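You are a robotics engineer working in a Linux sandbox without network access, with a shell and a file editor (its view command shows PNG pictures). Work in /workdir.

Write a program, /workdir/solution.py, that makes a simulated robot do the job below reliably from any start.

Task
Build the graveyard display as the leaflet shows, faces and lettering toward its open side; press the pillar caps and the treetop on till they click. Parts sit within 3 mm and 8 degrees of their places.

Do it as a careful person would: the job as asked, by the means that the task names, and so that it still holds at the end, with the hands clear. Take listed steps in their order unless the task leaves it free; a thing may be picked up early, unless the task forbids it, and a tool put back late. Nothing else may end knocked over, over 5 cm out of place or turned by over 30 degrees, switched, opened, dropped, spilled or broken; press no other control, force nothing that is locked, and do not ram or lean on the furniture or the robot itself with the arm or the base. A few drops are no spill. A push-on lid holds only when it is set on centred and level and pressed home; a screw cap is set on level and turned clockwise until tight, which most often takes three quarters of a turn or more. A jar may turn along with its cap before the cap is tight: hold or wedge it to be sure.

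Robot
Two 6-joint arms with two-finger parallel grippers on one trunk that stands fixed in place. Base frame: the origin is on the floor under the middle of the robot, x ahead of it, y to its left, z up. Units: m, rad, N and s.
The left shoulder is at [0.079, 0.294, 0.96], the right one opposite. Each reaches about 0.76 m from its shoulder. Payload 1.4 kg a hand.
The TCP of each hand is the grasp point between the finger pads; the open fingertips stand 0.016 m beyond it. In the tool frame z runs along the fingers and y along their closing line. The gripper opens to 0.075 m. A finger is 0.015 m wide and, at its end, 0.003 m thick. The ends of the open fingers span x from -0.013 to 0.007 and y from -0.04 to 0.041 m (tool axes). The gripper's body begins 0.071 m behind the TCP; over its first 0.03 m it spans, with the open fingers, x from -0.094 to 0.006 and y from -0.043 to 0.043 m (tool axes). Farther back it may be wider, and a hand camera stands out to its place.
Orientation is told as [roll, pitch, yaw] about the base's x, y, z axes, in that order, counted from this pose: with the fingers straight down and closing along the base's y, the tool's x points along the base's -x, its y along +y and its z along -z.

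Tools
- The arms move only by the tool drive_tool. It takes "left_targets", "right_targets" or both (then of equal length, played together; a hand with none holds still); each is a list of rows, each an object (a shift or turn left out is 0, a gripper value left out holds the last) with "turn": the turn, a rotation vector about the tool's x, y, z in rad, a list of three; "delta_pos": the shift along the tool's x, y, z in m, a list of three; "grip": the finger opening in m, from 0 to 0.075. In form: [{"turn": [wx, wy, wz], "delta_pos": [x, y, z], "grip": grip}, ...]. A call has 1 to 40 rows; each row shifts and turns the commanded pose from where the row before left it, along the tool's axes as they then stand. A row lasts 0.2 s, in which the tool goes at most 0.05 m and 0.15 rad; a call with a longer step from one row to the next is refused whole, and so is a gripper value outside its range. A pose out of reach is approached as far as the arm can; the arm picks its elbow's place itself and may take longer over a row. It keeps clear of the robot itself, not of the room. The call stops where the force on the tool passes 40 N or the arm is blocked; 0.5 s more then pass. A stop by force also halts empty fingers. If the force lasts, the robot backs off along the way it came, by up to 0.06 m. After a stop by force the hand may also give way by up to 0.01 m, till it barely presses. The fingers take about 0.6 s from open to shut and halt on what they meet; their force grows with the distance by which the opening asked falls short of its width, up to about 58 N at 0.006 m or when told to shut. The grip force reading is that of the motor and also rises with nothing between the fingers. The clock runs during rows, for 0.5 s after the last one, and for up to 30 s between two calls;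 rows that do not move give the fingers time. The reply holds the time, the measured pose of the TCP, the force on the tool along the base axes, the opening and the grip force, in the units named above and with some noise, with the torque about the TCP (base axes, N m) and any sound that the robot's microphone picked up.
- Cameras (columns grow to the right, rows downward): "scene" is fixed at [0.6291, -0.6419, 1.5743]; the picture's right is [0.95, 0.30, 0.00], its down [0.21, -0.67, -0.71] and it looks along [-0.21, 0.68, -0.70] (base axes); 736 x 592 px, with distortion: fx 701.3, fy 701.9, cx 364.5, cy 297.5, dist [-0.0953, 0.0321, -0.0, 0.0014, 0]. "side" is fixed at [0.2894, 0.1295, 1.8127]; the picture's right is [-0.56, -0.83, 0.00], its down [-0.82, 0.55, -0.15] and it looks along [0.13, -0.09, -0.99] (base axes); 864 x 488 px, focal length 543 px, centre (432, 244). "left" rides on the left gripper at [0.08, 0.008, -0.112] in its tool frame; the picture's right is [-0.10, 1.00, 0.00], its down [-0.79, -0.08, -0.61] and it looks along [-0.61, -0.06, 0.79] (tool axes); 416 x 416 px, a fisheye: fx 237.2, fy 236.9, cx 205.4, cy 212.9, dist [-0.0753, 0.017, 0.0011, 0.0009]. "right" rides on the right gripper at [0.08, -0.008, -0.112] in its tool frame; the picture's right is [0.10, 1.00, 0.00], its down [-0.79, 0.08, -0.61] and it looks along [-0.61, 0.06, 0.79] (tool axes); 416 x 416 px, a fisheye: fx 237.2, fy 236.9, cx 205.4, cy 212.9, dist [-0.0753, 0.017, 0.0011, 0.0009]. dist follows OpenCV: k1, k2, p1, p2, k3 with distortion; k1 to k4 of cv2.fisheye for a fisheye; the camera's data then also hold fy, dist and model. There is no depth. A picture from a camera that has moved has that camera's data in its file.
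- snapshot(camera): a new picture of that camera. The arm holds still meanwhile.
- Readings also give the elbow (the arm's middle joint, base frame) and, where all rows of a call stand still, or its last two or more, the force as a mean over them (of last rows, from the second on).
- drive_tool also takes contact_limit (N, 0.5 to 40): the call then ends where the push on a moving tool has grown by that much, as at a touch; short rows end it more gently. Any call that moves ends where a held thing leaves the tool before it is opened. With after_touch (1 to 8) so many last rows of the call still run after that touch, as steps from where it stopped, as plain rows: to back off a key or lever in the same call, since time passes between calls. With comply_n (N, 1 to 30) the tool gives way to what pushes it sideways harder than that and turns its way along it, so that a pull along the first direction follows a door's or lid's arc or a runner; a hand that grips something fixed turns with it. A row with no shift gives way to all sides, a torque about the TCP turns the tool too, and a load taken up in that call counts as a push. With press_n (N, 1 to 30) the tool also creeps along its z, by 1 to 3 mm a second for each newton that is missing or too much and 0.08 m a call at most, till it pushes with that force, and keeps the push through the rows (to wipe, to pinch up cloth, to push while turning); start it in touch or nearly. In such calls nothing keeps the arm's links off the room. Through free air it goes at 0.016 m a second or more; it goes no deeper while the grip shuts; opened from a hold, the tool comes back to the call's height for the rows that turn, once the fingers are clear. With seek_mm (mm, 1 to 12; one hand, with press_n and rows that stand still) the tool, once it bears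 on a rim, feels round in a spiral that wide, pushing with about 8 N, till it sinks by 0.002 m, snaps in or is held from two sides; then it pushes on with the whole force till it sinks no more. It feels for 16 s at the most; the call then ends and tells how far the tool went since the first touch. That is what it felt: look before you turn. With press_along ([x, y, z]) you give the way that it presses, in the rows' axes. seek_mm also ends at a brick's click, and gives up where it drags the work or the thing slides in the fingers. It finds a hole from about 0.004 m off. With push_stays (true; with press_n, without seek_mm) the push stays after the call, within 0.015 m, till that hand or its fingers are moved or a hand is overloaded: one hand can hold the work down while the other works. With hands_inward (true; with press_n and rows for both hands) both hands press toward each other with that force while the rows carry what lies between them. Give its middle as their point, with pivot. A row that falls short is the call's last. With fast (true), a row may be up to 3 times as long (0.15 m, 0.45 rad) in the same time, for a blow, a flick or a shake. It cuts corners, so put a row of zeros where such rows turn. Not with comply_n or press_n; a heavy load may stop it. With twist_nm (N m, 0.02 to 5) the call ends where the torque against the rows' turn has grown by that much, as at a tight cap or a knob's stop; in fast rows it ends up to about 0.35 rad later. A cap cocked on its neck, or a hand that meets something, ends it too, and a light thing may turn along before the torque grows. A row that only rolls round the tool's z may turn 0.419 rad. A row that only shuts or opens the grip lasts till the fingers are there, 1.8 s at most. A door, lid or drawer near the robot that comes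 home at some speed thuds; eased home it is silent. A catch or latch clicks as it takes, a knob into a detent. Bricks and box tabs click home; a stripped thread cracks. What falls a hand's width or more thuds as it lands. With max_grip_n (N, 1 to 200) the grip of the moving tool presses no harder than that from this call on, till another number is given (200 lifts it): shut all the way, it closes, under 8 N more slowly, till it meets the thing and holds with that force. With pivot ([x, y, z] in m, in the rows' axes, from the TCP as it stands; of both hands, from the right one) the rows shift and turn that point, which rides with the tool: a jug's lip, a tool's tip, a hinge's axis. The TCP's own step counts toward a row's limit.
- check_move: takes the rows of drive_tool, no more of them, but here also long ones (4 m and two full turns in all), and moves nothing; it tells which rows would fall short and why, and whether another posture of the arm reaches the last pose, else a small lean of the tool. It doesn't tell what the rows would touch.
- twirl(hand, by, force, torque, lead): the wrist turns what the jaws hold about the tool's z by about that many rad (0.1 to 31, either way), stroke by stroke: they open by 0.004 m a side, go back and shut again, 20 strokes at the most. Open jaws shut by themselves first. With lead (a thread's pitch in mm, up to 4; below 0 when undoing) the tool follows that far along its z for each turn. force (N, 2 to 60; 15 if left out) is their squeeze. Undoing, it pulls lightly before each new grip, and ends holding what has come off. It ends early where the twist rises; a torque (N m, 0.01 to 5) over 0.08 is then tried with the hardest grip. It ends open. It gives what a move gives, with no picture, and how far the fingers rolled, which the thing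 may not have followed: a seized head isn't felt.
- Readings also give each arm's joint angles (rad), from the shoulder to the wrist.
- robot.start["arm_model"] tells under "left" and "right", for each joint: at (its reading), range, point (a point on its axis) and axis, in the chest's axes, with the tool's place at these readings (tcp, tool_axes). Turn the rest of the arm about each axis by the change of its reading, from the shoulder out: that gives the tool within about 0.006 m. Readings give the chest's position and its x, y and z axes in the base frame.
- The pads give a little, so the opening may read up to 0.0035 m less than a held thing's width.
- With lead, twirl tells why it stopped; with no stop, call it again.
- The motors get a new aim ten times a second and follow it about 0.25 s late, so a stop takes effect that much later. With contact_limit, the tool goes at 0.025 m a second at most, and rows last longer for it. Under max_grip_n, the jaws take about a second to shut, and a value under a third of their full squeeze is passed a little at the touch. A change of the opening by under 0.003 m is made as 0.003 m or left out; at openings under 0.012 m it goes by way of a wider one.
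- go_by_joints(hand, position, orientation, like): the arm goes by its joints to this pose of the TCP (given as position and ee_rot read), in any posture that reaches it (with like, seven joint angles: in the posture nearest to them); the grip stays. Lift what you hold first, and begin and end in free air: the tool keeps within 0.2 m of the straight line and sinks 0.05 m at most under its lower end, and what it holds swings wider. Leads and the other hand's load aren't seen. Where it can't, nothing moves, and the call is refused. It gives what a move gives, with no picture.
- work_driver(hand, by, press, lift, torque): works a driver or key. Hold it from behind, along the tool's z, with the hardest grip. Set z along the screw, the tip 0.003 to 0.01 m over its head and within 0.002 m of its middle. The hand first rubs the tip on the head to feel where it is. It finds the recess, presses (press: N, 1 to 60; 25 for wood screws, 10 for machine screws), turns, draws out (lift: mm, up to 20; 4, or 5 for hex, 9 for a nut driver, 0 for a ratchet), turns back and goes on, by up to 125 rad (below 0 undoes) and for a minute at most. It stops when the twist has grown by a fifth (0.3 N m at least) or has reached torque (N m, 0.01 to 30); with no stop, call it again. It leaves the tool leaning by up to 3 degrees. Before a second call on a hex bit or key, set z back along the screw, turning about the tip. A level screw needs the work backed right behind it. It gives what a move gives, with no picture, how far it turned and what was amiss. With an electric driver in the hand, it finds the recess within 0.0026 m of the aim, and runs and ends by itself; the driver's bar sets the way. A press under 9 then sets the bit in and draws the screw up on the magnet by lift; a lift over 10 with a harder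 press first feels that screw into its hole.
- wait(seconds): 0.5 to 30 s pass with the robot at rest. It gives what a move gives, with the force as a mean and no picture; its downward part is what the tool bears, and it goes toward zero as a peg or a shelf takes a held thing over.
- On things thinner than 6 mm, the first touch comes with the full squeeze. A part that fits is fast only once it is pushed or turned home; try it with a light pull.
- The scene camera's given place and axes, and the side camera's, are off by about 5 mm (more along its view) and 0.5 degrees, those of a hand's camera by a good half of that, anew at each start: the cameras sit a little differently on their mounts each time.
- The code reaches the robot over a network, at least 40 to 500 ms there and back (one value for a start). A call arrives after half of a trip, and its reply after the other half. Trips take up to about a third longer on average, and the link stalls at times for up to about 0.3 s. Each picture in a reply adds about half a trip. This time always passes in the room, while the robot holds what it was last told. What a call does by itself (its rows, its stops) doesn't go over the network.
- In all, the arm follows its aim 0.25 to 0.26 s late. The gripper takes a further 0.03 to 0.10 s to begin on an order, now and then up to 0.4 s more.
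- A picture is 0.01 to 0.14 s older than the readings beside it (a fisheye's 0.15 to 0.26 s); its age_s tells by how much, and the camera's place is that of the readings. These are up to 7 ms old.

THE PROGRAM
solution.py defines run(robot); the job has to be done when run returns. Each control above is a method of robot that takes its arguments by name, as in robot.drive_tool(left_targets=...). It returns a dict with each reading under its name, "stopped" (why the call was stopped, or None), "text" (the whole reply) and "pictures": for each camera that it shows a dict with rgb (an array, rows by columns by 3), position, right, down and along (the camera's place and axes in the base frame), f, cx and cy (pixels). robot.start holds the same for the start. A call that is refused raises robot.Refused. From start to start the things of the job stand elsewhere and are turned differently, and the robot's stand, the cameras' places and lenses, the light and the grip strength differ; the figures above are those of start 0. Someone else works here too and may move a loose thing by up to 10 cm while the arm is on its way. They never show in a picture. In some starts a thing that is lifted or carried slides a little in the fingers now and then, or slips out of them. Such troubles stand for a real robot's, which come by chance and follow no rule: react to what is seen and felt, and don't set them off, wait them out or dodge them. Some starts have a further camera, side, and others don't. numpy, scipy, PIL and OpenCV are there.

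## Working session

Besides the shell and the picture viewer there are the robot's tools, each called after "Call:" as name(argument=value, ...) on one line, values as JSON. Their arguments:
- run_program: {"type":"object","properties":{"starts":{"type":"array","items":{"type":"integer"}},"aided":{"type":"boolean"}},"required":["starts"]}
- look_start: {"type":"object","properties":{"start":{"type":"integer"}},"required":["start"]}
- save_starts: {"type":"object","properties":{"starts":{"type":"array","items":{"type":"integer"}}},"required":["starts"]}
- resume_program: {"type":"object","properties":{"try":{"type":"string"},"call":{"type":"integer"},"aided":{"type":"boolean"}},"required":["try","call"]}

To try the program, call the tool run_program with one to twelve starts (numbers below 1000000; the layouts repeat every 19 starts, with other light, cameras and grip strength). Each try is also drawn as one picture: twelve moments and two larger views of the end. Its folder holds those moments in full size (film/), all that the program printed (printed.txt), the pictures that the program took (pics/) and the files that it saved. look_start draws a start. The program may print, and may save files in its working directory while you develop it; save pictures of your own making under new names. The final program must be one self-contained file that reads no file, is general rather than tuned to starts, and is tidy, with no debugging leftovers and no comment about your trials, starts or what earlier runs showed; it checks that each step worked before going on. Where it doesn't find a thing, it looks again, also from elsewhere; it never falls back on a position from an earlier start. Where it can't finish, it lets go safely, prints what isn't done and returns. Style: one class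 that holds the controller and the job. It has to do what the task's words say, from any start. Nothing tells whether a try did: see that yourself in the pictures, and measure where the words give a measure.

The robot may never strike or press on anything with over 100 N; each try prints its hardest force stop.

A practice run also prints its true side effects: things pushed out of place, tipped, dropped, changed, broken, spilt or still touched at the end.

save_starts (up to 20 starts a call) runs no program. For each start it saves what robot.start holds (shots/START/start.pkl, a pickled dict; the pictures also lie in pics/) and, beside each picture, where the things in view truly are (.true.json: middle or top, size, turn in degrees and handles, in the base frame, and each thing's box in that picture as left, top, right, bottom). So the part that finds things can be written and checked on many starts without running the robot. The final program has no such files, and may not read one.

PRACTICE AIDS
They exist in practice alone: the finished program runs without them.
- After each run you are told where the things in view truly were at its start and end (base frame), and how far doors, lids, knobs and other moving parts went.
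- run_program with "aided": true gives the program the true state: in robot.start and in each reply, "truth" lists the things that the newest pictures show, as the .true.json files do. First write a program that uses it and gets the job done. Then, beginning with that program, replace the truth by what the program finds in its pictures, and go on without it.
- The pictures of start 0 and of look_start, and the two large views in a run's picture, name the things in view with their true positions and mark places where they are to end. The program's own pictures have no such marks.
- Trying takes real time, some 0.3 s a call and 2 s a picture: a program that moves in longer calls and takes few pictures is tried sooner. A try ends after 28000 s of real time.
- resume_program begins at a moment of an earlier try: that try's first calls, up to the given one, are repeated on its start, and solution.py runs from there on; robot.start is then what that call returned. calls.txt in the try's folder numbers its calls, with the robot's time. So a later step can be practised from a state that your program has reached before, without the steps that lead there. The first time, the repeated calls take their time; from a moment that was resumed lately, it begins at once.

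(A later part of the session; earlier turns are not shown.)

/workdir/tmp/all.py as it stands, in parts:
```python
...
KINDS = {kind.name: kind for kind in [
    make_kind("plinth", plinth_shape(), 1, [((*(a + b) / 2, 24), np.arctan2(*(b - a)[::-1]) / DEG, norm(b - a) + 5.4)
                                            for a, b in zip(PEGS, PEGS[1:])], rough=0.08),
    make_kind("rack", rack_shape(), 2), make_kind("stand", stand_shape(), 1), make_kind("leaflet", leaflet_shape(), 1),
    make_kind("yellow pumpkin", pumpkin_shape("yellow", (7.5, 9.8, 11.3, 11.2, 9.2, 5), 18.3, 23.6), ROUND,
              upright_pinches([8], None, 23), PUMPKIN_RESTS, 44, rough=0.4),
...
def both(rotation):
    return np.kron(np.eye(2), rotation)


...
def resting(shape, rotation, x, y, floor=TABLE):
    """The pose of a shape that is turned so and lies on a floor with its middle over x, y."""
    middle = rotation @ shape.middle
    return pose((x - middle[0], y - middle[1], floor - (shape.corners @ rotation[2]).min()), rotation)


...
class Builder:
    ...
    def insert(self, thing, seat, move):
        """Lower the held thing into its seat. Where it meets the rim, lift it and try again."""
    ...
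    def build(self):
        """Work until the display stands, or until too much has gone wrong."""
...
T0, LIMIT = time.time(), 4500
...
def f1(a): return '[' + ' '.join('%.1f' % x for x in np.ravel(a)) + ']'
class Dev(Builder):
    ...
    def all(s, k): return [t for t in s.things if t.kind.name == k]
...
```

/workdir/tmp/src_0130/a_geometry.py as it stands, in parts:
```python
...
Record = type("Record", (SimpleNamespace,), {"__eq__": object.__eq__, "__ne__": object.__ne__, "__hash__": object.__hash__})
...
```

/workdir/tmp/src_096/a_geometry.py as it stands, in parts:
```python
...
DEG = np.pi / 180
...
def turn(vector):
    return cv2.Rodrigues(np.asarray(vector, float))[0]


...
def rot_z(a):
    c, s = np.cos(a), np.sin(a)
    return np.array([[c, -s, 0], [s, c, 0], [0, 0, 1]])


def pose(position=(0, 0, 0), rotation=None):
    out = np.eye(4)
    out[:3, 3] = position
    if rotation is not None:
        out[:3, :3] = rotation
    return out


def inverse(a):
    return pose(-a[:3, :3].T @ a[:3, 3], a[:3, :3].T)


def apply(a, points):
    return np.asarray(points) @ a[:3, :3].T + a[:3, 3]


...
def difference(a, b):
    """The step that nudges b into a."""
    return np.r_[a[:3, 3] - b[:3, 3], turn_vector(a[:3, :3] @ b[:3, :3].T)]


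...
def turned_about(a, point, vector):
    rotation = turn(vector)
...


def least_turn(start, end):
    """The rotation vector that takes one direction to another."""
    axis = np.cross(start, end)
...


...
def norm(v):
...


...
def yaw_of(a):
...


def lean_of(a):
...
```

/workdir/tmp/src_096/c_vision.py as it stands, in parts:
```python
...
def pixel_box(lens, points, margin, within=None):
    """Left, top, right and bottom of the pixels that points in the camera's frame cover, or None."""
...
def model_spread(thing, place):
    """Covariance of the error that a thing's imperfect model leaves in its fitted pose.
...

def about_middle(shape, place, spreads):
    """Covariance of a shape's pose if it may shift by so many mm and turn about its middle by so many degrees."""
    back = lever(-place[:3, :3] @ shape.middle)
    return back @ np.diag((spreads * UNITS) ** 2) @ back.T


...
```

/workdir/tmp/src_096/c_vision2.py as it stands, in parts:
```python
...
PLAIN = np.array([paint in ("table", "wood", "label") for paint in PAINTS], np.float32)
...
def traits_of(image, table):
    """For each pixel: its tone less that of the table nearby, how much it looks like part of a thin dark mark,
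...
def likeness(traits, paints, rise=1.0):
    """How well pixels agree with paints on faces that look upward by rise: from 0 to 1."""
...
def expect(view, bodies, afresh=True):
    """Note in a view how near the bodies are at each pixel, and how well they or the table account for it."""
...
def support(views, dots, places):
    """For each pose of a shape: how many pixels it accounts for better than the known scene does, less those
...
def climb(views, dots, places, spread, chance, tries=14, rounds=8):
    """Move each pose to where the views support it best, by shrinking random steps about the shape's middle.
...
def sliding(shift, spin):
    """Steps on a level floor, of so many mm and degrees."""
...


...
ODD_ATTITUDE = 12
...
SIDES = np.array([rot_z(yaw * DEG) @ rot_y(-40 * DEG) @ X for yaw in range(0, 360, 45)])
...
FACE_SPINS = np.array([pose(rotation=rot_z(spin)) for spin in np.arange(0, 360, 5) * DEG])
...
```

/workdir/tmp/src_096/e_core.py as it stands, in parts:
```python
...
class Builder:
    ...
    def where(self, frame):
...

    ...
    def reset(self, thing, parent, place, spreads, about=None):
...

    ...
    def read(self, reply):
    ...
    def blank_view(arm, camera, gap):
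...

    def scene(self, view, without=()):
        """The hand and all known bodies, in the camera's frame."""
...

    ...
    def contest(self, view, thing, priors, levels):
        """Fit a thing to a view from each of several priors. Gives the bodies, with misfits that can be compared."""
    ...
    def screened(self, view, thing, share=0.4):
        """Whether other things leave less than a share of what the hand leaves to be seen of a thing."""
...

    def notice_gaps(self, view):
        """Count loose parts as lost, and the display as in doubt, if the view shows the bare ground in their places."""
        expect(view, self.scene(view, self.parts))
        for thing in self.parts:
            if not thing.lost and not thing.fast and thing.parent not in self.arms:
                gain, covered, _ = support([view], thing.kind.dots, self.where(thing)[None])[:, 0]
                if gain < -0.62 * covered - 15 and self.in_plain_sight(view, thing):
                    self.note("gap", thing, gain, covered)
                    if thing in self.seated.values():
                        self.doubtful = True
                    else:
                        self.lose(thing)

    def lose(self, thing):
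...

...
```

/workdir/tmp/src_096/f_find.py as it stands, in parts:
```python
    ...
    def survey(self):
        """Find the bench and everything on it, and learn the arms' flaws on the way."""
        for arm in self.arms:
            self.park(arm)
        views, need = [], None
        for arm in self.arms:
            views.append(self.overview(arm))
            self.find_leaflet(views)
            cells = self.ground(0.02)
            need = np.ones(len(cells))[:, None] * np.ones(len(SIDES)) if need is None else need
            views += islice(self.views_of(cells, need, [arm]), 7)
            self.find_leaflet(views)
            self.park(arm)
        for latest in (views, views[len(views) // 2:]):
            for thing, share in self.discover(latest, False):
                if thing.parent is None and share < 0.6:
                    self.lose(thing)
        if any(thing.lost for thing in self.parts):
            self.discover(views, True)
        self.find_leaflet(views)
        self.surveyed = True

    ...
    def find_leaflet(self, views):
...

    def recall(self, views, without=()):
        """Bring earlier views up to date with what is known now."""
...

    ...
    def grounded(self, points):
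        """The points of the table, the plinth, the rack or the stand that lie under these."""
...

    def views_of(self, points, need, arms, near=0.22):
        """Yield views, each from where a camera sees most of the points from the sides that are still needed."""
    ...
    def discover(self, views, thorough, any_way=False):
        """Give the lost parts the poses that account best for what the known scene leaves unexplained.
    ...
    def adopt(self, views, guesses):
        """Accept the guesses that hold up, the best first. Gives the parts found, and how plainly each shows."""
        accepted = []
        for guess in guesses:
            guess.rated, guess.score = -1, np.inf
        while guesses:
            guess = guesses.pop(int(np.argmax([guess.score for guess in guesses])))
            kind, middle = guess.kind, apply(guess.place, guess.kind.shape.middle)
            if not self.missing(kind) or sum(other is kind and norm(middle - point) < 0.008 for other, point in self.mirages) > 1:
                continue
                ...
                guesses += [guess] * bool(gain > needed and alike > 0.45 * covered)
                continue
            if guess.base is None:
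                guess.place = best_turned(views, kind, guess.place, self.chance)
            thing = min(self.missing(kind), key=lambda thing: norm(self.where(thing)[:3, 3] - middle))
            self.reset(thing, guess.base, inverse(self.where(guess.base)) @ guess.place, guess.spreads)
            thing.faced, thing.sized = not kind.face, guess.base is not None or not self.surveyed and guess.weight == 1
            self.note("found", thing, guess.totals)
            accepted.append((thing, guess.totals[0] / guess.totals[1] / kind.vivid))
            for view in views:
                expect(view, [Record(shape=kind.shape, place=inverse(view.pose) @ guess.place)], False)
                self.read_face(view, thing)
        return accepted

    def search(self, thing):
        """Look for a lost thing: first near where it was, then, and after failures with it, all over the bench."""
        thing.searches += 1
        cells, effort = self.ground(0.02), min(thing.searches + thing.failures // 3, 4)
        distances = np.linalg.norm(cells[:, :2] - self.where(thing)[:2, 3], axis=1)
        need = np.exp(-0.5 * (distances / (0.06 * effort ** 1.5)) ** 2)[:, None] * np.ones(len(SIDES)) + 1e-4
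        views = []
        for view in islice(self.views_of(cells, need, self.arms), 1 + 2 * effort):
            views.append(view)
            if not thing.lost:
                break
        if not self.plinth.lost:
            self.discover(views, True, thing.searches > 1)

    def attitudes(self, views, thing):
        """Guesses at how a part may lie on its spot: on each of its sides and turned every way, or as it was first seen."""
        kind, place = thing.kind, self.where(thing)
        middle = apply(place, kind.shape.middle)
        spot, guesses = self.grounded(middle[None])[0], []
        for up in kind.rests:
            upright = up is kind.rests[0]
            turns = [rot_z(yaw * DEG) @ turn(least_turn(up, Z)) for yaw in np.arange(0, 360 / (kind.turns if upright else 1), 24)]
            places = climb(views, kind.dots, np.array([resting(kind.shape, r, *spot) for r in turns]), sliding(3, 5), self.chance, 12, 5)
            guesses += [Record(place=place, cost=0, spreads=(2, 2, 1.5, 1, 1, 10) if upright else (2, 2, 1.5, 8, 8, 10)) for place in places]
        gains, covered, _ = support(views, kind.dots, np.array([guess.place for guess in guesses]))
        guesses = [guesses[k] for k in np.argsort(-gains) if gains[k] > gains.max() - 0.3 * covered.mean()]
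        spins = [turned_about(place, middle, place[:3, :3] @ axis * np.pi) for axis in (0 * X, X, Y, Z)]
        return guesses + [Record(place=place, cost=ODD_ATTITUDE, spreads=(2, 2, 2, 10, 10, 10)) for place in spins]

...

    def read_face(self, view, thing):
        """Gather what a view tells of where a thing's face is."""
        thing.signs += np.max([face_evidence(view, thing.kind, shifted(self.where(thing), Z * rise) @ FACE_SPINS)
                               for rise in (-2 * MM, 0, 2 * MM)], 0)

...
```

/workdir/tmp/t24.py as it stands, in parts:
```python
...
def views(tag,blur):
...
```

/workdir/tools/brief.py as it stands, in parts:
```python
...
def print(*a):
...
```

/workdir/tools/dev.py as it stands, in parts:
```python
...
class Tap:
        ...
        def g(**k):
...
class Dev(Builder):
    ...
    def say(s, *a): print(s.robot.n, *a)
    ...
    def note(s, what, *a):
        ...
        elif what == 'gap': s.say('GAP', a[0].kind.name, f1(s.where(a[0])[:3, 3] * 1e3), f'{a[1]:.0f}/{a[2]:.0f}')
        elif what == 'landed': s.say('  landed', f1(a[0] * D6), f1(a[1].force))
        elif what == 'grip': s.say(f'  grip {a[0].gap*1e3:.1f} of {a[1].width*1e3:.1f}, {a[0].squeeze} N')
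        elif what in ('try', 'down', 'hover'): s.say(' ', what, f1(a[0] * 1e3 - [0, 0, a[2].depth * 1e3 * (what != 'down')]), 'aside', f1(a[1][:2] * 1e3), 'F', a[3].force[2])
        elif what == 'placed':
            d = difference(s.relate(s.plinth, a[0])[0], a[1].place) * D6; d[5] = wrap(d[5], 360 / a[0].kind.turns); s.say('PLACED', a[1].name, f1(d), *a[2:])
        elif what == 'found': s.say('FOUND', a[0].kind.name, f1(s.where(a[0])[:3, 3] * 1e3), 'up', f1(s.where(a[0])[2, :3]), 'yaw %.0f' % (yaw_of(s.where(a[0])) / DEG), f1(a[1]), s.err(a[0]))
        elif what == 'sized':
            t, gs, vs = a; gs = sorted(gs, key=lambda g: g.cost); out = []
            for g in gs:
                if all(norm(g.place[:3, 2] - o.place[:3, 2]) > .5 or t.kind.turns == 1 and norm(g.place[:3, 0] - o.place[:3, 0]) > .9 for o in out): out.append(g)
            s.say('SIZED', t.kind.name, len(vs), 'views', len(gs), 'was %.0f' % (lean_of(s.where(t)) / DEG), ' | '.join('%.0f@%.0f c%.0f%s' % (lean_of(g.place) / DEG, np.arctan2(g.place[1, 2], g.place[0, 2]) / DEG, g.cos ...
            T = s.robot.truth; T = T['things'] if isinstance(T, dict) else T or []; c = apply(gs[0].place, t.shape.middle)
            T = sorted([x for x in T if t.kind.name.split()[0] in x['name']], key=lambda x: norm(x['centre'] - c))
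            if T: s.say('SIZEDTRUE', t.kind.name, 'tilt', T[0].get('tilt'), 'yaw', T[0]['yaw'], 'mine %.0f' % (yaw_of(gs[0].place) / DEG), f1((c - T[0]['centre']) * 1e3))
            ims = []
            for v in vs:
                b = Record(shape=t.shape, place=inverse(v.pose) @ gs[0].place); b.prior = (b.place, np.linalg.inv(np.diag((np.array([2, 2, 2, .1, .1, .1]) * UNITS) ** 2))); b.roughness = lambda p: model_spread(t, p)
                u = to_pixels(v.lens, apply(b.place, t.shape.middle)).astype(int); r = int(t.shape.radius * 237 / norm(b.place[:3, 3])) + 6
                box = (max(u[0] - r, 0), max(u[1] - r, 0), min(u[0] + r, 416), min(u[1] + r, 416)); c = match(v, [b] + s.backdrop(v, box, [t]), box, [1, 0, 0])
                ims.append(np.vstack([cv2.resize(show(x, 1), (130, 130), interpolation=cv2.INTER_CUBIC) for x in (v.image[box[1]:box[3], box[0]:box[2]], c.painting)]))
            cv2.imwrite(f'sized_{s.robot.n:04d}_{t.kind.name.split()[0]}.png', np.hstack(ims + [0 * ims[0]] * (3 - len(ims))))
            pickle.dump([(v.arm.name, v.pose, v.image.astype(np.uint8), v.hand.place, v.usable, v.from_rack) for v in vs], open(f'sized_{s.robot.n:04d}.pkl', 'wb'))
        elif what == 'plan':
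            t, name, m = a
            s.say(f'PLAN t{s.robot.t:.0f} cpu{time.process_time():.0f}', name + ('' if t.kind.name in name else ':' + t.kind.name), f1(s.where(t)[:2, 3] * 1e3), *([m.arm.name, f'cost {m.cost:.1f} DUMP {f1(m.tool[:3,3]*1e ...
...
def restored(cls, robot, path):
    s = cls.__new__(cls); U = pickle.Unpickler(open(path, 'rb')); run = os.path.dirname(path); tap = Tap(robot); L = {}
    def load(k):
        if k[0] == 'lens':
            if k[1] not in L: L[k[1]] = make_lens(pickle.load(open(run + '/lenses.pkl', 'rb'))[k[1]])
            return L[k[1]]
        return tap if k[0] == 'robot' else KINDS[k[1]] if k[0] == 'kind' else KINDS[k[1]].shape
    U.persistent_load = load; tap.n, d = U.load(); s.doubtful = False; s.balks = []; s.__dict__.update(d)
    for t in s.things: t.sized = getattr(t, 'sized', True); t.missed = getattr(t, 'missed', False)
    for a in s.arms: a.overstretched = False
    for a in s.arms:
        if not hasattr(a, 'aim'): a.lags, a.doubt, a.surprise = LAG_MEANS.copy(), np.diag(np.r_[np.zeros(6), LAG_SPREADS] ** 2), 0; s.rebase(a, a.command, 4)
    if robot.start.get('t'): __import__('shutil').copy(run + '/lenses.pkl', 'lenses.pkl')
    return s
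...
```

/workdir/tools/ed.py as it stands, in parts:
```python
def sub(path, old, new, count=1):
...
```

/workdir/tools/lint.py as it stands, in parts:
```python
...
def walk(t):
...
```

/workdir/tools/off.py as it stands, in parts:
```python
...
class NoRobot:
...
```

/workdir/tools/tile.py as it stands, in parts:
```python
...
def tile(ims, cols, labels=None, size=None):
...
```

```bash
cd /workdir && grep -n "contest(" src/*.py; grep -n "def reset" -A14 src/e_core.py; grep -n "sized" src/*.py | cut -c1-190; sed -n 1,45p src/e_core.py | cut -c1-170; sed -n 200,212p src/b_things.py; grep -n "ODD_ATTITUDE" src/*.py | head -2; ls runs/*/sized_*.pkl | wc -l;  ls runs/*/sized_*.png | sed 's/.*_//' | sort | uniq -c; nproc
```

```text
src/e_core.py:345:    def contest(self, view, thing, priors, levels):
src/f_find.py:341:            for guess, body in zip(guesses, self.contest(view, thing, priors, [1.5, 1, 1, 0.5, 0, 0])):
src/h_handle.py:217:        bodies = self.contest(view, thing, [(start, firmness) for start in starts], [1, 1, 0.5, 0, 0])
96:    def reset(self, thing, parent, place, spreads, about=None):
97-        thing.parent, thing.place, thing.lost = parent, place, False
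98-        self.covariance[thing.slot] = self.covariance[:, thing.slot] = 0
99-        self.loosen(thing, spreads, about)
100-
101-    def fuse(self, sightings):
102-        """Take in sightings: each gives evidence on the pose of a frame as seen from its origin."""
103-        information = block_diag(*[s.information for s in sightings])
104-        total = np.zeros(len(self.covariance))
105-        for _ in range(3):
106-            relations = [self.relate(s.origin, s.frame) for s in sightings]
107-            jacobian = np.vstack([r[1] for r in relations])
108-            pull = np.concatenate([s.pull + s.information @ difference(s.place, r[0])
109-                                   for s, r in zip(sightings, relations)])
110-            shared = self.covariance @ jacobian.T
src/e_core.py:54:        thing.sized = thing.faced = thing.fast = thing.missed = False
src/f_find.py:288:            thing.faced, thing.sized = not kind.face, guess.base is not None or not self.surveyed and guess.weight == 1
src/f_find.py:331:        thing.sized = True
src/f_find.py:348:        self.note("sized", thing, guesses, views)
src/h_handle.py:113:        thing.sized = False
src/h_handle.py:236:        thing.sized = lean_of(thing.place) < 8 * DEG and not thing.failures
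src/i_job.py:187:        unsized = [thing for thing in self.parts if not thing.lost and not thing.sized and thing.parent is None]
src/i_job.py:197:        elif unsized and not held:
src/i_job.py:198:            self.size_up(unsized[0])
# ---------------------------------------------------------------- the controller and the job

class Builder:
    """Builds the graveyard display. One filter estimates the arms' flaws and the places of all things."""

    def __init__(self, robot):
        self.robot = robot
        self.covariance = np.zeros((0, 0))
        self.frames = []
        self.seated = {}
        self.reserved = []
        self.mirages = []
        self.balks = []
        self.clicks = self.drags = 0
        self.busy = None
        self.surveyed = self.doubtful = False
        self.audited = set()
        self.chance = np.random.default_rng(0)
        self.arms = [self.add_arm("left", 1), self.add_arm("right", -1)]
        self.things = [self.add_thing(KINDS[name]) for name in ("rack", "stand", "leaflet", "plinth")]
        self.rack, self.stand, self.leaflet, self.plinth = self.things
        self.parts = [self.add_thing(seat.kind) for seat in SEATS]
        self.things += self.parts
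        self.read(robot.start)

    # ------------------------------------------------------------ estimation

    def add_state(self, covariance):
        first = len(self.covariance)
        self.covariance = block_diag(self.covariance, covariance)
        return slice(first, len(self.covariance))

    def add_frame(self, parent, place, spreads):
        frame = Record(slot=self.add_state(np.diag(np.square(spreads))), parent=parent, place=place)
        self.frames.append(frame)
        return frame

    def add_arm(self, name, side):
        start = self.robot.start
        angles = np.array(start[name + "_joint angles"])[JOINT_READINGS]
        arm = Record(slot=self.add_state(np.diag(FLAW_SPREADS ** 2)), name=name, side=side, flaws=FLAW_MEANS.copy(),
                     angles=angles, way=np.zeros(6), bias=np.zeros(3), held=None, pinch=None, parked=False,
                     lags=LAG_MEANS.copy(), doubt=np.diag(np.r_[np.zeros(6), LAG_SPREADS] ** 2), surprise=0,
                     lens=make_lens(start["pictures"][name]), table=None)
        self.rebase(arm, angles, 3)
              tips=[((0, 0, 53.5), 0, 18), ((0, 0, 53.5), 45, 25)]),
    make_kind("fence", fence_shape(), 2, [((x, 0, 39), 90, 4) for x in (0, -30, 30)], [Y],
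              bulk=model([solid(block(0, 0, 125, 4, 0, 44), "iron")]), rough=0.12),
    make_kind("cap", cap_shape(), ROUND, upright_pinches([7], None, 23.4), [X, (0.9, 0, -0.42)], 30),
    make_kind("treetop", treetop_shape(), 1, upright_pinches([6], None, 17),
              [(-0.06, -0.99, 0.1), (0.89, 0.44, 0.1), (-0.8, 0.6, 0.1)], rough=0.4)]}


def make_seat(name, kind, x, y, z, depth, yaw=0, on=(), base="plinth"):
    """A place for a part on a base: how deep the part goes in, and the seats whose parts carry it."""
    return Record(name=name, kind=KINDS[kind], place=pose(np.array([x, y, z]) * MM, rot_z(yaw * DEG)),
                  depth=depth * MM, on=on, base=base, clicks=kind in ("cap", "treetop"))

src/c_vision2.py:142:ODD_ATTITUDE = 12
src/f_find.py:323:        return guesses + [Record(place=place, cost=ODD_ATTITUDE, spreads=(2, 2, 2, 10, 10, 10)) for place in spins]
462
     75 cap.png
     51 cross.png
     13 doll.png
     37 fence.png
     24 ghost.png
     71 headstone.png
     29 mound.png
     19 orange.png
     33 pillar.png
     52 treetop.png
     24 trunk.png
     34 yellow.png
2
```

```bash
cd /workdir && sed -n 205,240p src/h_handle.py | cut -c1-170; sed -n 50,58p src/e_core.py; sed -n 136,146p src/c_vision2.py; ls runs/*/sized_*.png | cut -d/ -f2 | cut -d_ -f1 | sort | uniq -c; grep -l "sized_" tmp/*.py | tail -3
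```

```text
        for slack in ((1, 0.1, 3, 0.5, 4, 0.5), (4, 0.5, 5, 3, 20, 3)):
            if self.track(view, thing, play * slack, arm.pinch):
                return
        if not self.screened(view, thing, 0.8):
            raise RuntimeError(f"the {thing.kind.name} is not held as it should be")

    def find_swing(self, view):
        """Find by how much a held panel has turned in the pinch. Seen edge-on, it shows too little for one fit to follow."""
        arm, thing, angles, known = view.arm, view.arm.held, np.arange(-40, 41, 4), self.covariance.copy()
        self.loosen(thing, (1.5, 0.1, 1.5, 0.3, 3, 0.3), arm.pinch)
        firmness, self.covariance = np.linalg.inv(self.foresee(arm.camera, thing)[1]), known
        starts = [inverse(arm.camera.place) @ turned_about(thing.place, arm.pinch, Y * angle * DEG) for angle in angles]
        bodies = self.contest(view, thing, [(start, firmness) for start in starts], [1, 1, 0.5, 0, 0])
        misfits = np.array([body.misfit for body in bodies])
        best = np.argmin(misfits + np.where(angles, 30 + np.abs(angles), 0))
        self.note("swing", angles[np.argmin(misfits)], angles[best], float(misfits[angles == 0][0] - misfits.min()))
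        if angles[best]:
            thing.place = nudged(thing.place, difference(arm.camera.place @ bodies[best].place, thing.place) * IN_PLANE)
            slide = 0.5 + 0.06 * abs(angles[best])
            self.loosen(thing, (slide, 0.03, slide, 0.1, 2, 0.1), arm.pinch)

    def put_down(self, thing, move):
        """Set the held thing on the table."""
        arm = move.arm
        goal = move.tool @ inverse(move.held)
        self.travel(arm, shifted(goal, Z * 0.03) @ inverse(thing.place), rest=3)
        view = self.snapshot(arm)
        self.loosen(thing, (0.15, 0.03, 0.15, 0.1, 0.3, 0.1), arm.pinch)
        self.track(view, thing, (1, 0.1, 3, 0.5, 4, 0.5), arm.pinch)
        self.glide(arm, shifted(goal, -Z * 0.5 * MM) @ inverse(thing.place), 6, 1, free=False)
        self.release(arm, move.width + OPENING)
        thing.sized = lean_of(thing.place) < 8 * DEG and not thing.failures
        if lean_of(thing.place) < (thing.kind.rights + 8) * DEG:
            middle = apply(thing.place, thing.shape.middle)
            upright = turn(least_turn(thing.place[:3, 2], Z)) @ thing.place[:3, :3]
            self.reset(thing, None, resting(thing.shape, upright, *middle[:2]), (2, 2, 0.1, 0.1, 0.1, 3))

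    def add_thing(self, kind):
        thing = self.add_frame(None, np.eye(4), np.zeros(6))
        thing.kind, thing.shape, thing.lost = kind, kind.shape, True
        thing.sized = thing.faced = thing.fast = thing.missed = False
        thing.failures, thing.setbacks, thing.searches, thing.signs = 0, 0, 0, np.zeros(len(FACE_SPINS))
        return thing

    def locate(self, frame):
    spins = np.arange(0, 360 / (kind.turns if lean_of(place) < 10 * DEG else 1), 30) * DEG
    places = np.array([turned_about(place, apply(place, kind.shape.middle), Z * spin) for spin in spins])
    places = best_of(views, kind.dots, climb(views, kind.dots, places, sliding(3, 10), chance, 12, 5), 3)
    return best_of(views, kind.dots, climb(views, kind.dots, places, sliding(1.5, 7), chance, 20), 1)[0]


ODD_ATTITUDE = 12
GROUND_RISE = 5 * MM
LOW_VIEW, HIGH_VIEW = 70 * MM, 110 * MM
GROUND_COLUMNS = len(np.arange(-0.122, 0.56, 0.003))
HEIGHT_CELLS = 200
    167 072
    215 073
     58 087
      8 091
     13 095
      1 098
tmp/all.py
```

```bash
cd /workdir && grep -n "\.shape = \|\.shape, .* = \|model_spread(" src/*.py tools/dev.py | cut -c1-160; cat src/_head.txt; sed -n 1,14p src/a_geometry.py
```

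```text
src/c_vision.py:262:def model_spread(thing, place):
src/e_core.py:53:        thing.kind, thing.shape, thing.lost = kind, kind.shape, True
src/e_core.py:332:                      place=place, prior=(expected, np.linalg.inv(2 * spread)), roughness=lambda place: model_spread(thing, place))
src/e_core.py:347:        bodies = [Record(shape=thing.shape, place=prior[0], prior=prior, roughness=lambda place: model_spread(thing, place))
tools/dev.py:80:                b = Record(shape=t.shape, place=inverse(v.pose) @ gs[0].place); b.prior = (b.place, np.linalg.inv(np.diag((np.array([2, 2, 2, .1
"""Builds the graveyard display with a two-armed robot.

The hand cameras find the parts by comparing their pictures with drawn models. One filter estimates the parts' poses together
with the arms' flaws. Each step is planned from what is known then, and checked by sight or by its click before the next.
"""

from collections import Counter
from itertools import islice, product
from types import SimpleNamespace as Record

import cv2
import numpy as np
from scipy.linalg import block_diag
from scipy.ndimage import maximum_filter
from scipy.sparse.csgraph import shortest_path
from scipy.spatial import ConvexHull
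from scipy.spatial.transform import Rotation

cv2.setNumThreads(1)
MM = 0.001
```

```bash
cd /workdir && PYTHONPATH=tools python - <<'E'
from ed import *
s=open('src/c_vision.py').read()
a=s.index('def model_spread'); b=s.index('def about_middle')
body=s[a:b].replace('model_spread(thing, place)','model_spread(kind, place)').replace('thing.kind.','kind.').replace('thing.shape','kind.shape')
assert 'thing.' not in body
open('src/c_vision.py','w').write(s[:a]+body+s[b:])
sub('src/e_core.py','roughness=lambda place: model_spread(thing, place))\n        copy','roughness=partial(model_spread, thing.kind))\n        copy')
sub('src/e_core.py','''    def contest(self, view, thing, priors, levels):
        """Fit a thing to a view from each of several priors. Gives the bodies, with misfits that can be compared."""
        bodies = [Record(shape=thing.shape, place=prior[0], prior=prior, roughness=lambda place: model_spread(thing, place))
                  for prior in priors]
        box = pixel_box(view.lens, np.vstack([apply(body.place, thing.shape.frame) for body in bodies]), 6)
''','''    def contest(self, view, thing, entries, levels):
        """Fit a thing to a view as each of several kinds and priors. Gives the bodies, with misfits that can be compared."""
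        bodies = [Record(shape=kind.shape, place=prior[0], prior=prior, roughness=partial(model_spread, kind))
                  for kind, prior in entries]
        box = pixel_box(view.lens, np.vstack([apply(body.place, body.shape.frame) for body in bodies]), 6)
''')
sub('src/h_handle.py','[(start, firmness) for start in starts]','[(thing.kind, (start, firmness)) for start in starts]')
sub('src/a_geometry.py','from itertools import islice','from functools import partial\nfrom itertools import islice')
sub('tools/dev.py','model_spread(t, p)','model_spread(t.kind, p)')
sub('src/e_core.py','thing.failures, thing.setbacks, thing.searches, thing.signs = 0, 0, 0, np.zeros(len(FACE_SPINS))\n        return thing',
 'thing.failures = thing.setbacks = thing.searches = thing.plainness = 0\n        thing.signs = np.zeros(len(FACE_SPINS))\n        return thing')
sub('tools/dev.py',"t.missed = getattr(t, 'missed', False)","t.missed = getattr(t, 'missed', False); t.plainness = getattr(t, 'plainness', .7)")
sub('src/c_vision2.py','ODD_ATTITUDE = 12\n','ODD_ATTITUDE, OTHER_KIND = 12, 150\nLOOKALIKES = ("headstone", "pillar", "cross", "cap", "ghost")\nPLAIN = 0.6\n')
s=open('src/f_find.py').read()
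a=s.index('    def attitudes('); b=s.index('    def read_face(')
new='''    def lookalikes(self, thing):
        """The lost or loose parts of other kinds that a part could be mistaken for."""
        return [other for other in self.parts if {thing.kind.name, other.kind.name} <= set(LOOKALIKES)
                and other.kind is not thing.kind and (other.lost or other.parent is None)]

    def attitudes(self, views, kind, spot):
        """Guesses at how a part of this kind may lie on a spot, on each of its sides and turned every way. The best come first."""
        guesses = []
        for up in kind.rests:
            upright = up is kind.rests[0]
            turns = [rot_z(yaw * DEG) @ turn(least_turn(up, Z)) for yaw in np.arange(0, 360 / (kind.turns if upright else 1), 24)]
            places = climb(views, kind.dots, np.array([resting(kind.shape, r, *spot) for r in turns]), sliding(3, 5), self.chance, 12, 5)
            guesses += [Record(kind=kind, place=place, cost=0, spreads=(2, 2, 1.5, 1, 1, 10) if upright else (2, 2, 1.5, 8, 8, 10))
                        for place in places]
        gains, covered, _ = support(views, kind.dots, np.array([guess.place for guess in guesses]))
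        return [guesses[k] for k in np.argsort(-gains) if gains[k] > gains.max() - 0.3 * covered.mean()]

    def best_account(self, views, thing):
        """The guess at what a thing is and how it lies whose drawing fits all these views best."""
        self.recall(views, [thing])
        seen = self.where(thing)
        middle = apply(seen, thing.shape.middle)
        spot = self.grounded(middle[None])[0]
        guesses = self.attitudes(views, thing.kind, spot)
        guesses += [Record(kind=thing.kind, place=turned_about(seen, middle, seen[:3, :3] @ axis * np.pi), cost=ODD_ATTITUDE,
                           spreads=(2, 2, 2, 10, 10, 10)) for axis in (0 * X, X, Y, Z)]
        for name in sorted({other.kind.name for other in self.lookalikes(thing)}):
            guesses += self.attitudes(views, KINDS[name], spot)[:5]
        for guess in guesses:
            guess.spread = about_middle(guess.kind.shape, guess.place, guess.spreads)
            guess.cost += OTHER_KIND * (guess.kind is not thing.kind)
        for view in views:
            turning = both(view.pose[:3, :3])
            entries = [(guess.kind, (inverse(view.pose) @ guess.place, np.linalg.inv(turning.T @ guess.spread @ turning)))
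                       for guess in guesses]
            for guess, body in zip(guesses, self.contest(view, thing, entries, [1.5, 1, 1, 0.5, 0, 0])):
                step, firmness = difference(body.place, body.prior[0]), body.prior[1]
                guess.cost += body.misfit + step @ firmness @ step
                guess.place = view.pose @ body.place
                guess.spread = (turning @ np.linalg.inv(firmness + body.evidence.information) @ turning.T
                                + about_middle(body.shape, guess.place, (1, 1, 1, 1, 1, 1)))
        self.note("sized", thing, guesses, views)
        return min(guesses, key=lambda guess: guess.cost)

    def size_up(self, thing):
        """Look at a part from near by to find how it lies. If it is of another kind, the least plain of these was a mistake too."""
        self.busy, views = thing, []
        aim = apply(self.where(thing), thing.shape.middle) + Z * 0.012
        for view in islice(self.views_of(aim[None], np.ones((1, len(SIDES))), self.arms, 0.13 + thing.shape.radius), 3):
            views += [view] * (not thing.lost and not self.screened(view, thing))
        thing.sized = True
        if thing.lost or not views:
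            return
        best = self.best_account(views, thing)
        kind = best.kind
        if kind is not thing.kind:
            other = min([other for other in self.lookalikes(thing) if other.kind is kind], key=lambda other: (not other.lost, other.plainness))
            self.reset(thing, None, self.where(other), np.zeros(6))
            self.lose(thing)
            thing = other
        upright, middle = lean_of(best.place) < 6 * DEG, apply(best.place, kind.shape.middle)
        if upright:
            best.place = resting(kind.shape, rot_z(yaw_of(best.place)), *self.grounded(middle[None])[0])
        self.reset(thing, None, best.place, (1.5, 1.5, 0.1, 0.1, 0.1, 5) if upright else (1.5, 1.5, 1, 4, 4, 4), middle)
        thing.sized, thing.plainness, thing.faced, thing.signs = True, 1, not kind.face, 0 * thing.signs
        for view in views:
            expect(view, self.scene(view))
            self.read_face(view, thing)

'''
open('src/f_find.py','w').write(s[:a]+new+s[b:])
sub('src/f_find.py','''            for thing, share in self.discover(latest, False):
                if thing.parent is None and share < 0.6:
                    self.lose(thing)
''','''            for thing in self.discover(latest, False):
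                if thing.parent is None and thing.plainness < PLAIN:
                    self.lose(thing)
''')
sub('src/f_find.py','''        self.find_leaflet(views)
        self.surveyed = True
''','''        for thing in self.parts:
            if thing.parent is None and (thing.kind.name == "headstone" or thing.kind.name in LOOKALIKES and thing.plainness < PLAIN):
                thing.sized = False
        self.find_leaflet(views)
        self.surveyed = True
''')
sub('src/f_find.py','''Gives the parts found, and how plainly each shows."""''','''Gives the parts found."""''')
sub('src/f_find.py','''            accepted.append((thing, guess.totals[0] / guess.totals[1] / kind.vivid))
''','''            thing.plainness = guess.totals[0] / guess.totals[1] / kind.vivid
            accepted.append(thing)
''')
sub('src/f_find.py','''            self.discover(views, True, thing.searches > 1)
''','''            self.discover(views, True, thing.searches > 1)
        if thing.lost and thing.searches == 2:
            for other in self.lookalikes(thing):
                other.sized = other.sized and other.plainness == 1
''')
sub('tools/dev.py',"""t, gs, vs = a; gs = sorted(gs, key=lambda g: g.cost); out = []
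""","""t, gs, vs = a; gs = sorted(gs, key=lambda g: g.cost); out = []
            s.say('KINDS', t.kind.name, {k: round(min(g.cost for g in gs if g.kind.name == k)) for k in dict.fromkeys(g.kind.name for g in gs)}); gs = [g for g in gs if g.kind is t.kind]
""")
E
grep -n "discover(\|adopt(" src/*.py | cut -c1-150
cat > tmp/t501.py <<'E'
exec(open('/workdir/tools/off.py').read())
import io,contextlib,random
os.chdir('/workdir/tmp/out'); Dev.pics=False
fs=[f for f in sorted(glob.glob('/workdir/runs/*/sized_*.png')) if f.split('_')[-1][:-4] in LOOKALIKES]
random.Random(1).shuffle(fs)
class Q(Dev):
    def note(s,what,*a):
        if what=='sized': s.gs=a[1]
    def lookalikes(s,t): return [o for o in s.parts if o.kind.name in LOOKALIKES and o.kind is not t.kind]
for f in fs[int(sys.argv[1]):int(sys.argv[2])]:
    d=os.path.dirname(f); n=int(f.split('/')[-1].split('_')[1]); name=f.split('_')[-1][:-4]
    st=[x for x in sorted(glob.glob(d+'/state_*.pkl')) if int(x[-8:-4])>=n]
    if not st or not os.path.exists(d+'/lenses.pkl') or not os.path.exists(f'{d}/sized_{n:04d}.pkl'): continue
    s=restored(Q,NoRobot(),st[0]); views=[]
    ts=[t for t in s.parts if t.kind.name==name and t.parent is None and not t.lost]
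    for arm,P,im,hp,us,fr in pickle.load(open(f'{d}/sized_{n:04d}.pkl','rb')):
        a=s.arms[arm=='right']; v=s.blank_view(a,P,.075 if not a.held else a.gap); v.image=im.astype(np.float32); v.usable=us; v.from_rack=fr; v.table=a.table; v.traits=traits_of(v.image,a.table); v.bare=likeness(v.traits,0).astype(np.float32); views.append(v)
    if not ts: continue
    t=min(ts,key=lambda t:sum(norm(apply(inverse(v.pose),s.where(t)[:3,3])) for v in views))
    t0=time.time(); s.best_account(views,t)
    c={k:min(g.cost for g in s.gs if g.kind.name==k)-OTHER_KIND*(k!=name) for k in LOOKALIKES}; r=min((k for k in c if k!=name),key=c.get)
    print(d.split('/')[-1],n,name,len(views),'lean %.0f'%(lean_of(s.where(t))/DEG),'own %.0f'%c[name],r,'%+.0f'%(c[r]-c[name]),'%.0fs'%(time.time()-t0),flush=True)
E
(timeout 420 python tmp/t501.py 0 60 > tmp/o1.txt 2>&1 &); timeout 420 python tmp/t501.py 60 120 > tmp/o2.txt 2>&1; cat tmp/o1.txt tmp/o2.txt | sort -t+ -k2 -n | cut -c1-100 | head -40; cat tmp/o1.txt tmp/o2.txt | wc -l
```

```text
src/f_find.py:17:            for thing in self.discover(latest, False):
src/f_find.py:21:            self.discover(views, True)
src/f_find.py:107:                self.adopt([view], self.seat_guesses([slot for slot in SLOTS if getattr(self, slot.base) is holder]))
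src/f_find.py:252:    def discover(self, views, thorough, any_way=False):
src/f_find.py:258:            self.adopt(views, self.seat_guesses(SLOTS))
src/f_find.py:263:        found = self.adopt(views, guesses)
src/f_find.py:265:            found += self.discover(views, thorough, any_way)
src/f_find.py:268:    def adopt(self, views, guesses):
src/f_find.py:312:            self.discover(views, True, thing.searches > 1)
                                                                                                    
                                                                                                    
                                                            ~~~~~^^^^^^^^
                                                            ~~~~~^^^^^^^^
    a=s.arms[arm=='right']; v=s.blank_view(a,P,.075 if not a.held else a.gap); v.image=im.astype(np.
    a=s.arms[arm=='right']; v=s.blank_view(a,P,.075 if not a.held else a.gap); v.image=im.astype(np.
  File "/workdir/tmp/all.py", line 808, in likeness
  File "/workdir/tmp/all.py", line 808, in likeness
  File "/workdir/tmp/t501.py", line 17, in <module>
  File "/workdir/tmp/t501.py", line 17, in <module>
Traceback (most recent call last):
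Traceback (most recent call last):
TypeError: 'float' object is not subscriptable
TypeError: 'float' object is not subscriptable
    distance = ((light * np.where(light > 0, 4.5, 2.4 + 4 * PLAIN[paints])) ** 2
    distance = ((light * np.where(light > 0, 4.5, 2.4 + 4 * PLAIN[paints])) ** 2
16
```

```bash
cd /workdir && sed -i 's/^PLAIN = 0.6$/SURE_FIND = 0.6/' src/c_vision2.py && sed -i 's/plainness < PLAIN/plainness < SURE_FIND/' src/f_find.py && grep -n "PLAIN\b\|SURE_FIND" src/*.py | cut -c1-120; cat >> tools/lint.py <<'E'
from collections import Counter
c=Counter(n.id for st in tree.body if isinstance(st,ast.Assign) for t in st.targets for n in ast.walk(t) if isinstance(n,ast.Name) and isinstance(n.ctx,ast.Store))
c+=Counter(n.name for n in tree.body if isinstance(n,ast.FunctionDef))+Counter('.'+m.name for n in tree.body if isinstance(n,ast.ClassDef) for m in n.body if isinstance(m,ast.FunctionDef))
print('defined twice:',[k for k,v in c.items() if v>1])
E
(timeout 420 python tmp/t501.py 0 60 > tmp/o1.txt 2>&1 &); sleep 2; timeout 420 python tmp/t501.py 60 120 > tmp/o2.txt 2>&1; cat tmp/o1.txt tmp/o2.txt | awk '{print $(NF-1)+0, $0}' | sort -n | cut -d' ' -f2- | cut -c1-100 | head -30; cat tmp/o1.txt tmp/o2.txt | wc -l
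```

```text
src/c_vision2.py:6:PLAIN = np.array([paint in ("table", "wood", "label") for paint in PAINTS], np.float32)
src/c_vision2.py:48:    distance = ((light * np.where(light > 0, 4.5, 2.4 + 4 * PLAIN[paints])) ** 2
src/c_vision2.py:51:    return alike + traits[..., 3] * (MARKS[paints] * (1 - alike) - PLAIN[paints] * alike)
src/c_vision2.py:144:SURE_FIND = 0.6
src/f_find.py:18:                if thing.parent is None and thing.plainness < SURE_FIND:
src/f_find.py:23:            if thing.parent is None and (thing.kind.name == "headstone" or thing.kind.name in LOOKALIKE
                                                                      ~~~^^^
                                    ~~~~~~~~~~~~^^^^^^^^^^^^^^^^^^^^^^^^^^^^^^^^^^^^^^^^^^^^^^
                    ~~~~~~~~~~~~~~^^^^^^^^^
    backdrop, usable = self.backdrop(view, box, [thing]), view.usable[box[1]:box[3], box[0]:box[2]]
    for guess, body in zip(guesses, self.contest(view, thing, entries, [1.5, 1, 1, 0.5, 0, 0])):
    t0=time.time(); s.best_account(views,t)
  File "/workdir/tmp/all.py", line 1605, in contest
  File "/workdir/tmp/all.py", line 2060, in best_account
  File "/workdir/tmp/t501.py", line 20, in <module>
Traceback (most recent call last):
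TypeError: 'NoneType' object is not subscriptable
087_start1052 298 cap 3 lean 0 own 3914 headstone +656 4s
095_start382 43 headstone 3 lean 90 own 3332 ghost +901 5s
087_start1071 293 cross 3 lean 90 own 996 cap +1193 4s
072_start5 1016 cap 3 lean 0 own 639 ghost +1296 4s
073_start16 593 headstone 3 lean 89 own 2602 ghost +1854 6s
087_start1020 530 pillar 3 lean 90 own 5014 ghost +3257 6s
073_start28 328 cross 3 lean 90 own 3588 cap +4781 5s
18
```

```bash
cd /workdir && python - <<'E'
s=open('tmp/t501.py').read()
s=s.replace("    t0=time.time(); s.best_account(views,t)\n","    t0=time.time()\n    try: s.best_account(views,t)\n    except TypeError: continue\n")
open('tmp/t501.py','w').write(s)
E
(timeout 540 python tmp/t501.py 0 127 > tmp/o1.txt 2>&1 &); sleep 2; timeout 540 python tmp/t501.py 127 260 > tmp/o2.txt 2>&1; cat tmp/o1.txt tmp/o2.txt | awk '{print $(NF-1)+0, $0}' | sort -n | cut -d' ' -f2- | cut -c1-100 | head -30; cat tmp/o1.txt tmp/o2.txt | wc -l
```

```text
072_start9 120 cap 3 lean 20 own 3805 pillar -1279 8s
072_start11 1006 cap 3 lean 91 own 7011 ghost -288 6s
073_start20 186 cross 3 lean 73 own 4970 cap -213 6s
073_start20 222 cross 3 lean 95 own 3461 cap -148 5s
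073_start19 1224 cap 3 lean 107 own 4232 cross -68 12s
072_start9 381 headstone 3 lean 0 own 675 cross +111 6s
073_start21 352 ghost 3 lean 0 own 1750 cap +143 9s
072_start10 622 ghost 3 lean 92 own 1104 cap +237 9s
073_start13 954 cap 3 lean 0 own 1228 ghost +258 3s
073_start19 928 cap 3 lean 14 own 3764 cross +296 11s
072_start10 520 ghost 3 lean 94 own 808 cap +301 12s
072_start10 580 ghost 3 lean 95 own 647 cap +307 13s
073_start21 230 headstone 3 lean 0 own 2070 cap +352 9s
073_start19 995 cap 2 lean 37 own 3125 cross +365 8s
072_start10 667 ghost 3 lean 93 own 516 cap +375 10s
073_start20 241 cross 3 lean 81 own 3095 cap +385 5s
073_start19 1140 cap 2 lean 21 own 2048 cross +390 7s
072_start9 78 headstone 3 lean 90 own 7101 ghost +392 10s
073_start17 457 headstone 3 lean 0 own 1232 cross +399 7s
072_start11 1093 cap 2 lean 35 own 2199 cross +433 7s
072_start11 899 cap 3 lean 0 own 4359 cross +438 9s
087_start1054 289 headstone 3 lean 0 own 1482 cap +438 5s
073_start21 324 ghost 3 lean 95 own 1203 cap +442 12s
087_start1009 149 headstone 3 lean 86 own 1452 cap +445 6s
073_start13 362 ghost 3 lean 92 own 916 cap +447 6s
073_start13 387 ghost 3 lean 94 own 1134 cap +454 7s
073_start13 910 cap 3 lean 112 own 2974 ghost +511 7s
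087_start1052 343 cross 3 lean 0 own 864 cap +523 8s
073_start14 301 headstone 3 lean 0 own 1037 cap +535 10s
073_start17 486 headstone 3 lean 0 own 1589 cap +548 6s
147
```

```bash
cd /workdir && cat tmp/o1.txt tmp/o2.txt | awk '{own=$8; m=$10+0; printf "%.2f %s\n", (own+m)/own, $0}' | sort -n | awk 'NR<=14 || $4=="pillar" || $10=="pillar"' | cut -c1-80 | head -50; python - <<'E'
import sys,glob,cv2,numpy as np
sys.path.insert(0,'/workdir/tools'); from tile import tile
fs=['072_start9/sized_0120_cap','072_start11/sized_1006_cap','073_start20/sized_0186_cross','073_start20/sized_0222_cross','073_start19/sized_1224_cap','072_start9/sized_0381_headstone']
cv2.imwrite('/workdir/tmp/a.png',tile([cv2.imread(f'/workdir/runs/{f}.png') for f in fs],3,fs))
E
```

```text
0.66 072_start9 120 cap 3 lean 20 own 3805 pillar -1279 8s
0.96 072_start11 1006 cap 3 lean 91 own 7011 ghost -288 6s
0.96 073_start20 186 cross 3 lean 73 own 4970 cap -213 6s
0.96 073_start20 222 cross 3 lean 95 own 3461 cap -148 5s
0.98 073_start19 1224 cap 3 lean 107 own 4232 cross -68 12s
1.06 072_start9 78 headstone 3 lean 90 own 7101 ghost +392 10s
1.08 072_start12 749 cap 3 lean 114 own 10724 ghost +879 14s
1.08 073_start19 1170 cap 3 lean 0 own 7226 cross +556 10s
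1.08 073_start19 928 cap 3 lean 14 own 3764 cross +296 11s
1.08 073_start21 352 ghost 3 lean 0 own 1750 cap +143 9s
1.09 072_start1 727 cap 3 lean 0 own 12003 cross +1107 16s
1.10 072_start11 899 cap 3 lean 0 own 4359 cross +438 9s
1.12 073_start19 995 cap 2 lean 37 own 3125 cross +365 8s
1.12 073_start20 241 cross 3 lean 81 own 3095 cap +385 5s
1.34 087_start1020 581 pillar 2 lean 89 own 4175 ghost +1419 6s
1.55 073_start16 699 headstone 3 lean 90 own 2106 pillar +1152 8s
1.58 087_start1020 435 pillar 3 lean 90 own 5538 ghost +3194 7s
1.59 073_start16 567 headstone 3 lean 90 own 2062 pillar +1215 8s
1.60 072_start9 713 pillar 3 lean 0 own 1570 cross +937 3s
1.61 072_start9 666 pillar 2 lean 0 own 1245 cross +761 3s
1.65 087_start1020 530 pillar 3 lean 90 own 5014 ghost +3257 7s
1.68 087_start1020 601 pillar 3 lean 90 own 4436 ghost +3001 6s
1.71 087_start1020 412 pillar 3 lean 90 own 5188 ghost +3678 9s
1.71 087_start1020 553 pillar 3 lean 89 own 5352 ghost +3813 9s
1.81 072_start9 396 pillar 3 lean 90 own 1960 ghost +1589 6s
1.89 073_start18 710 pillar 3 lean 89 own 2117 ghost +1890 5s
1.97 072_start9 592 pillar 3 lean 89 own 1126 ghost +1094 3s
2.49 073_start14 78 pillar 3 lean 88 own 819 ghost +1222 4s
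2.50 095_start375 361 pillar 3 lean 0 own 1959 cross +2929 4s
2.56 072_start1 569 pillar 3 lean 91 own 1610 ghost +2519 4s
2.58 087_start1016 453 pillar 3 lean 0 own 1220 cap +1930 3s
2.65 073_start14 115 pillar 3 lean 89 own 889 ghost +1469 4s
2.75 087_start1014 749 pillar 3 lean 88 own 850 ghost +1485 6s
2.83 087_start1020 626 pillar 3 lean 0 own 585 ghost +1068 3s
3.58 073_start17 435 headstone 3 lean 91 own 1856 pillar +4787 7s
```

View /workdir/tmp/a.png

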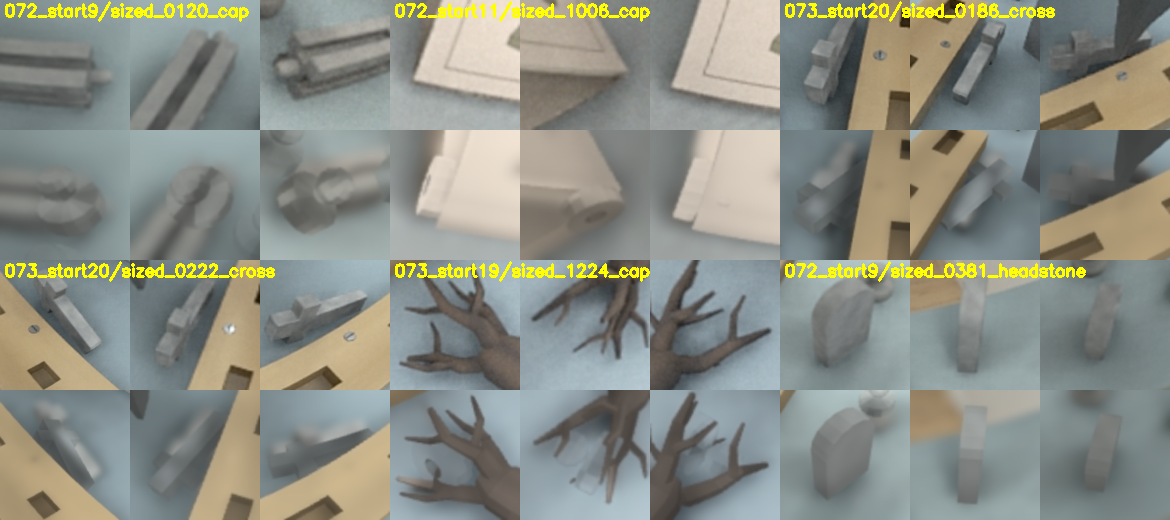

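```bash
cd /workdir && PYTHONPATH=tools python - <<'E'
from ed import *
sub('src/c_vision2.py','ODD_ATTITUDE, OTHER_KIND = 12, 150','ODD_ATTITUDE, OTHER_KIND = 12, 1.25')
sub('src/f_find.py','''            guess.cost += OTHER_KIND * (guess.kind is not thing.kind)
''','')
sub('src/f_find.py','''        return min(guesses, key=lambda guess: guess.cost)

    def size_up''','''        return min(guesses, key=lambda guess: guess.cost * (1 if guess.kind is thing.kind else OTHER_KIND))

    def size_up''')
E
cat > tmp/e61.py <<'E'
class Swap(Dev):
    def survey(s):
        Dev.survey(s)
        h=s.all('headstone')[0]; p=max(s.all('pillar'),key=lambda t:t.place[0,3]); mode=int(abs(s.robot.start['left_position'][0])*1e4)%3
        a,b=s.where(h),s.where(p); s.say('SWAPPED',mode,f1(a[:3,3]*1e3),f1(b[:3,3]*1e3),[(t.kind.name,round(t.plainness,2)) for t in s.parts if not t.sized])
        s.reset(h,None,pose(b[:3,3],rot_z(yaw_of(b))),(2,2,.1,.1,.1,6)); s.reset(p,None,pose(a[:3,3],rot_z(yaw_of(a))),(2,2,.1,.1,.1,6))
        if mode==0: p.sized=False; p.plainness=.25
        if mode==1: p.sized=True; p.plainness=.65
        if mode==2: p.sized=h.sized=True; p.plainness=.65
    def note(s,what,*a):
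        Dev.note(s,what,*a)
        if what=='keep' and ('headstone' in s.seated or s.robot.n>420):
            s.say('PILLARS',[(f1(s.where(t)[:2,3]*1e3),t.lost) for t in s.all('pillar')]); raise KeyboardInterrupt
def run(robot):
    import traceback
    pickle.dump({c: robot.start['pictures'][c] for c in ('left', 'right')}, open('lenses.pkl', 'wb'))
    s=Swap(robot); s.pics=False
    try: s.build()
    except BaseException: print(traceback.format_exc(-3))
    s.say('END t',s.robot.t,'cpu %.0f'%time.process_time(),'real %.0f'%(time.time()-T0))
    print('\n'*3000)
E
tools/mk.sh tmp/e61.py
```

```text
(no output)
```

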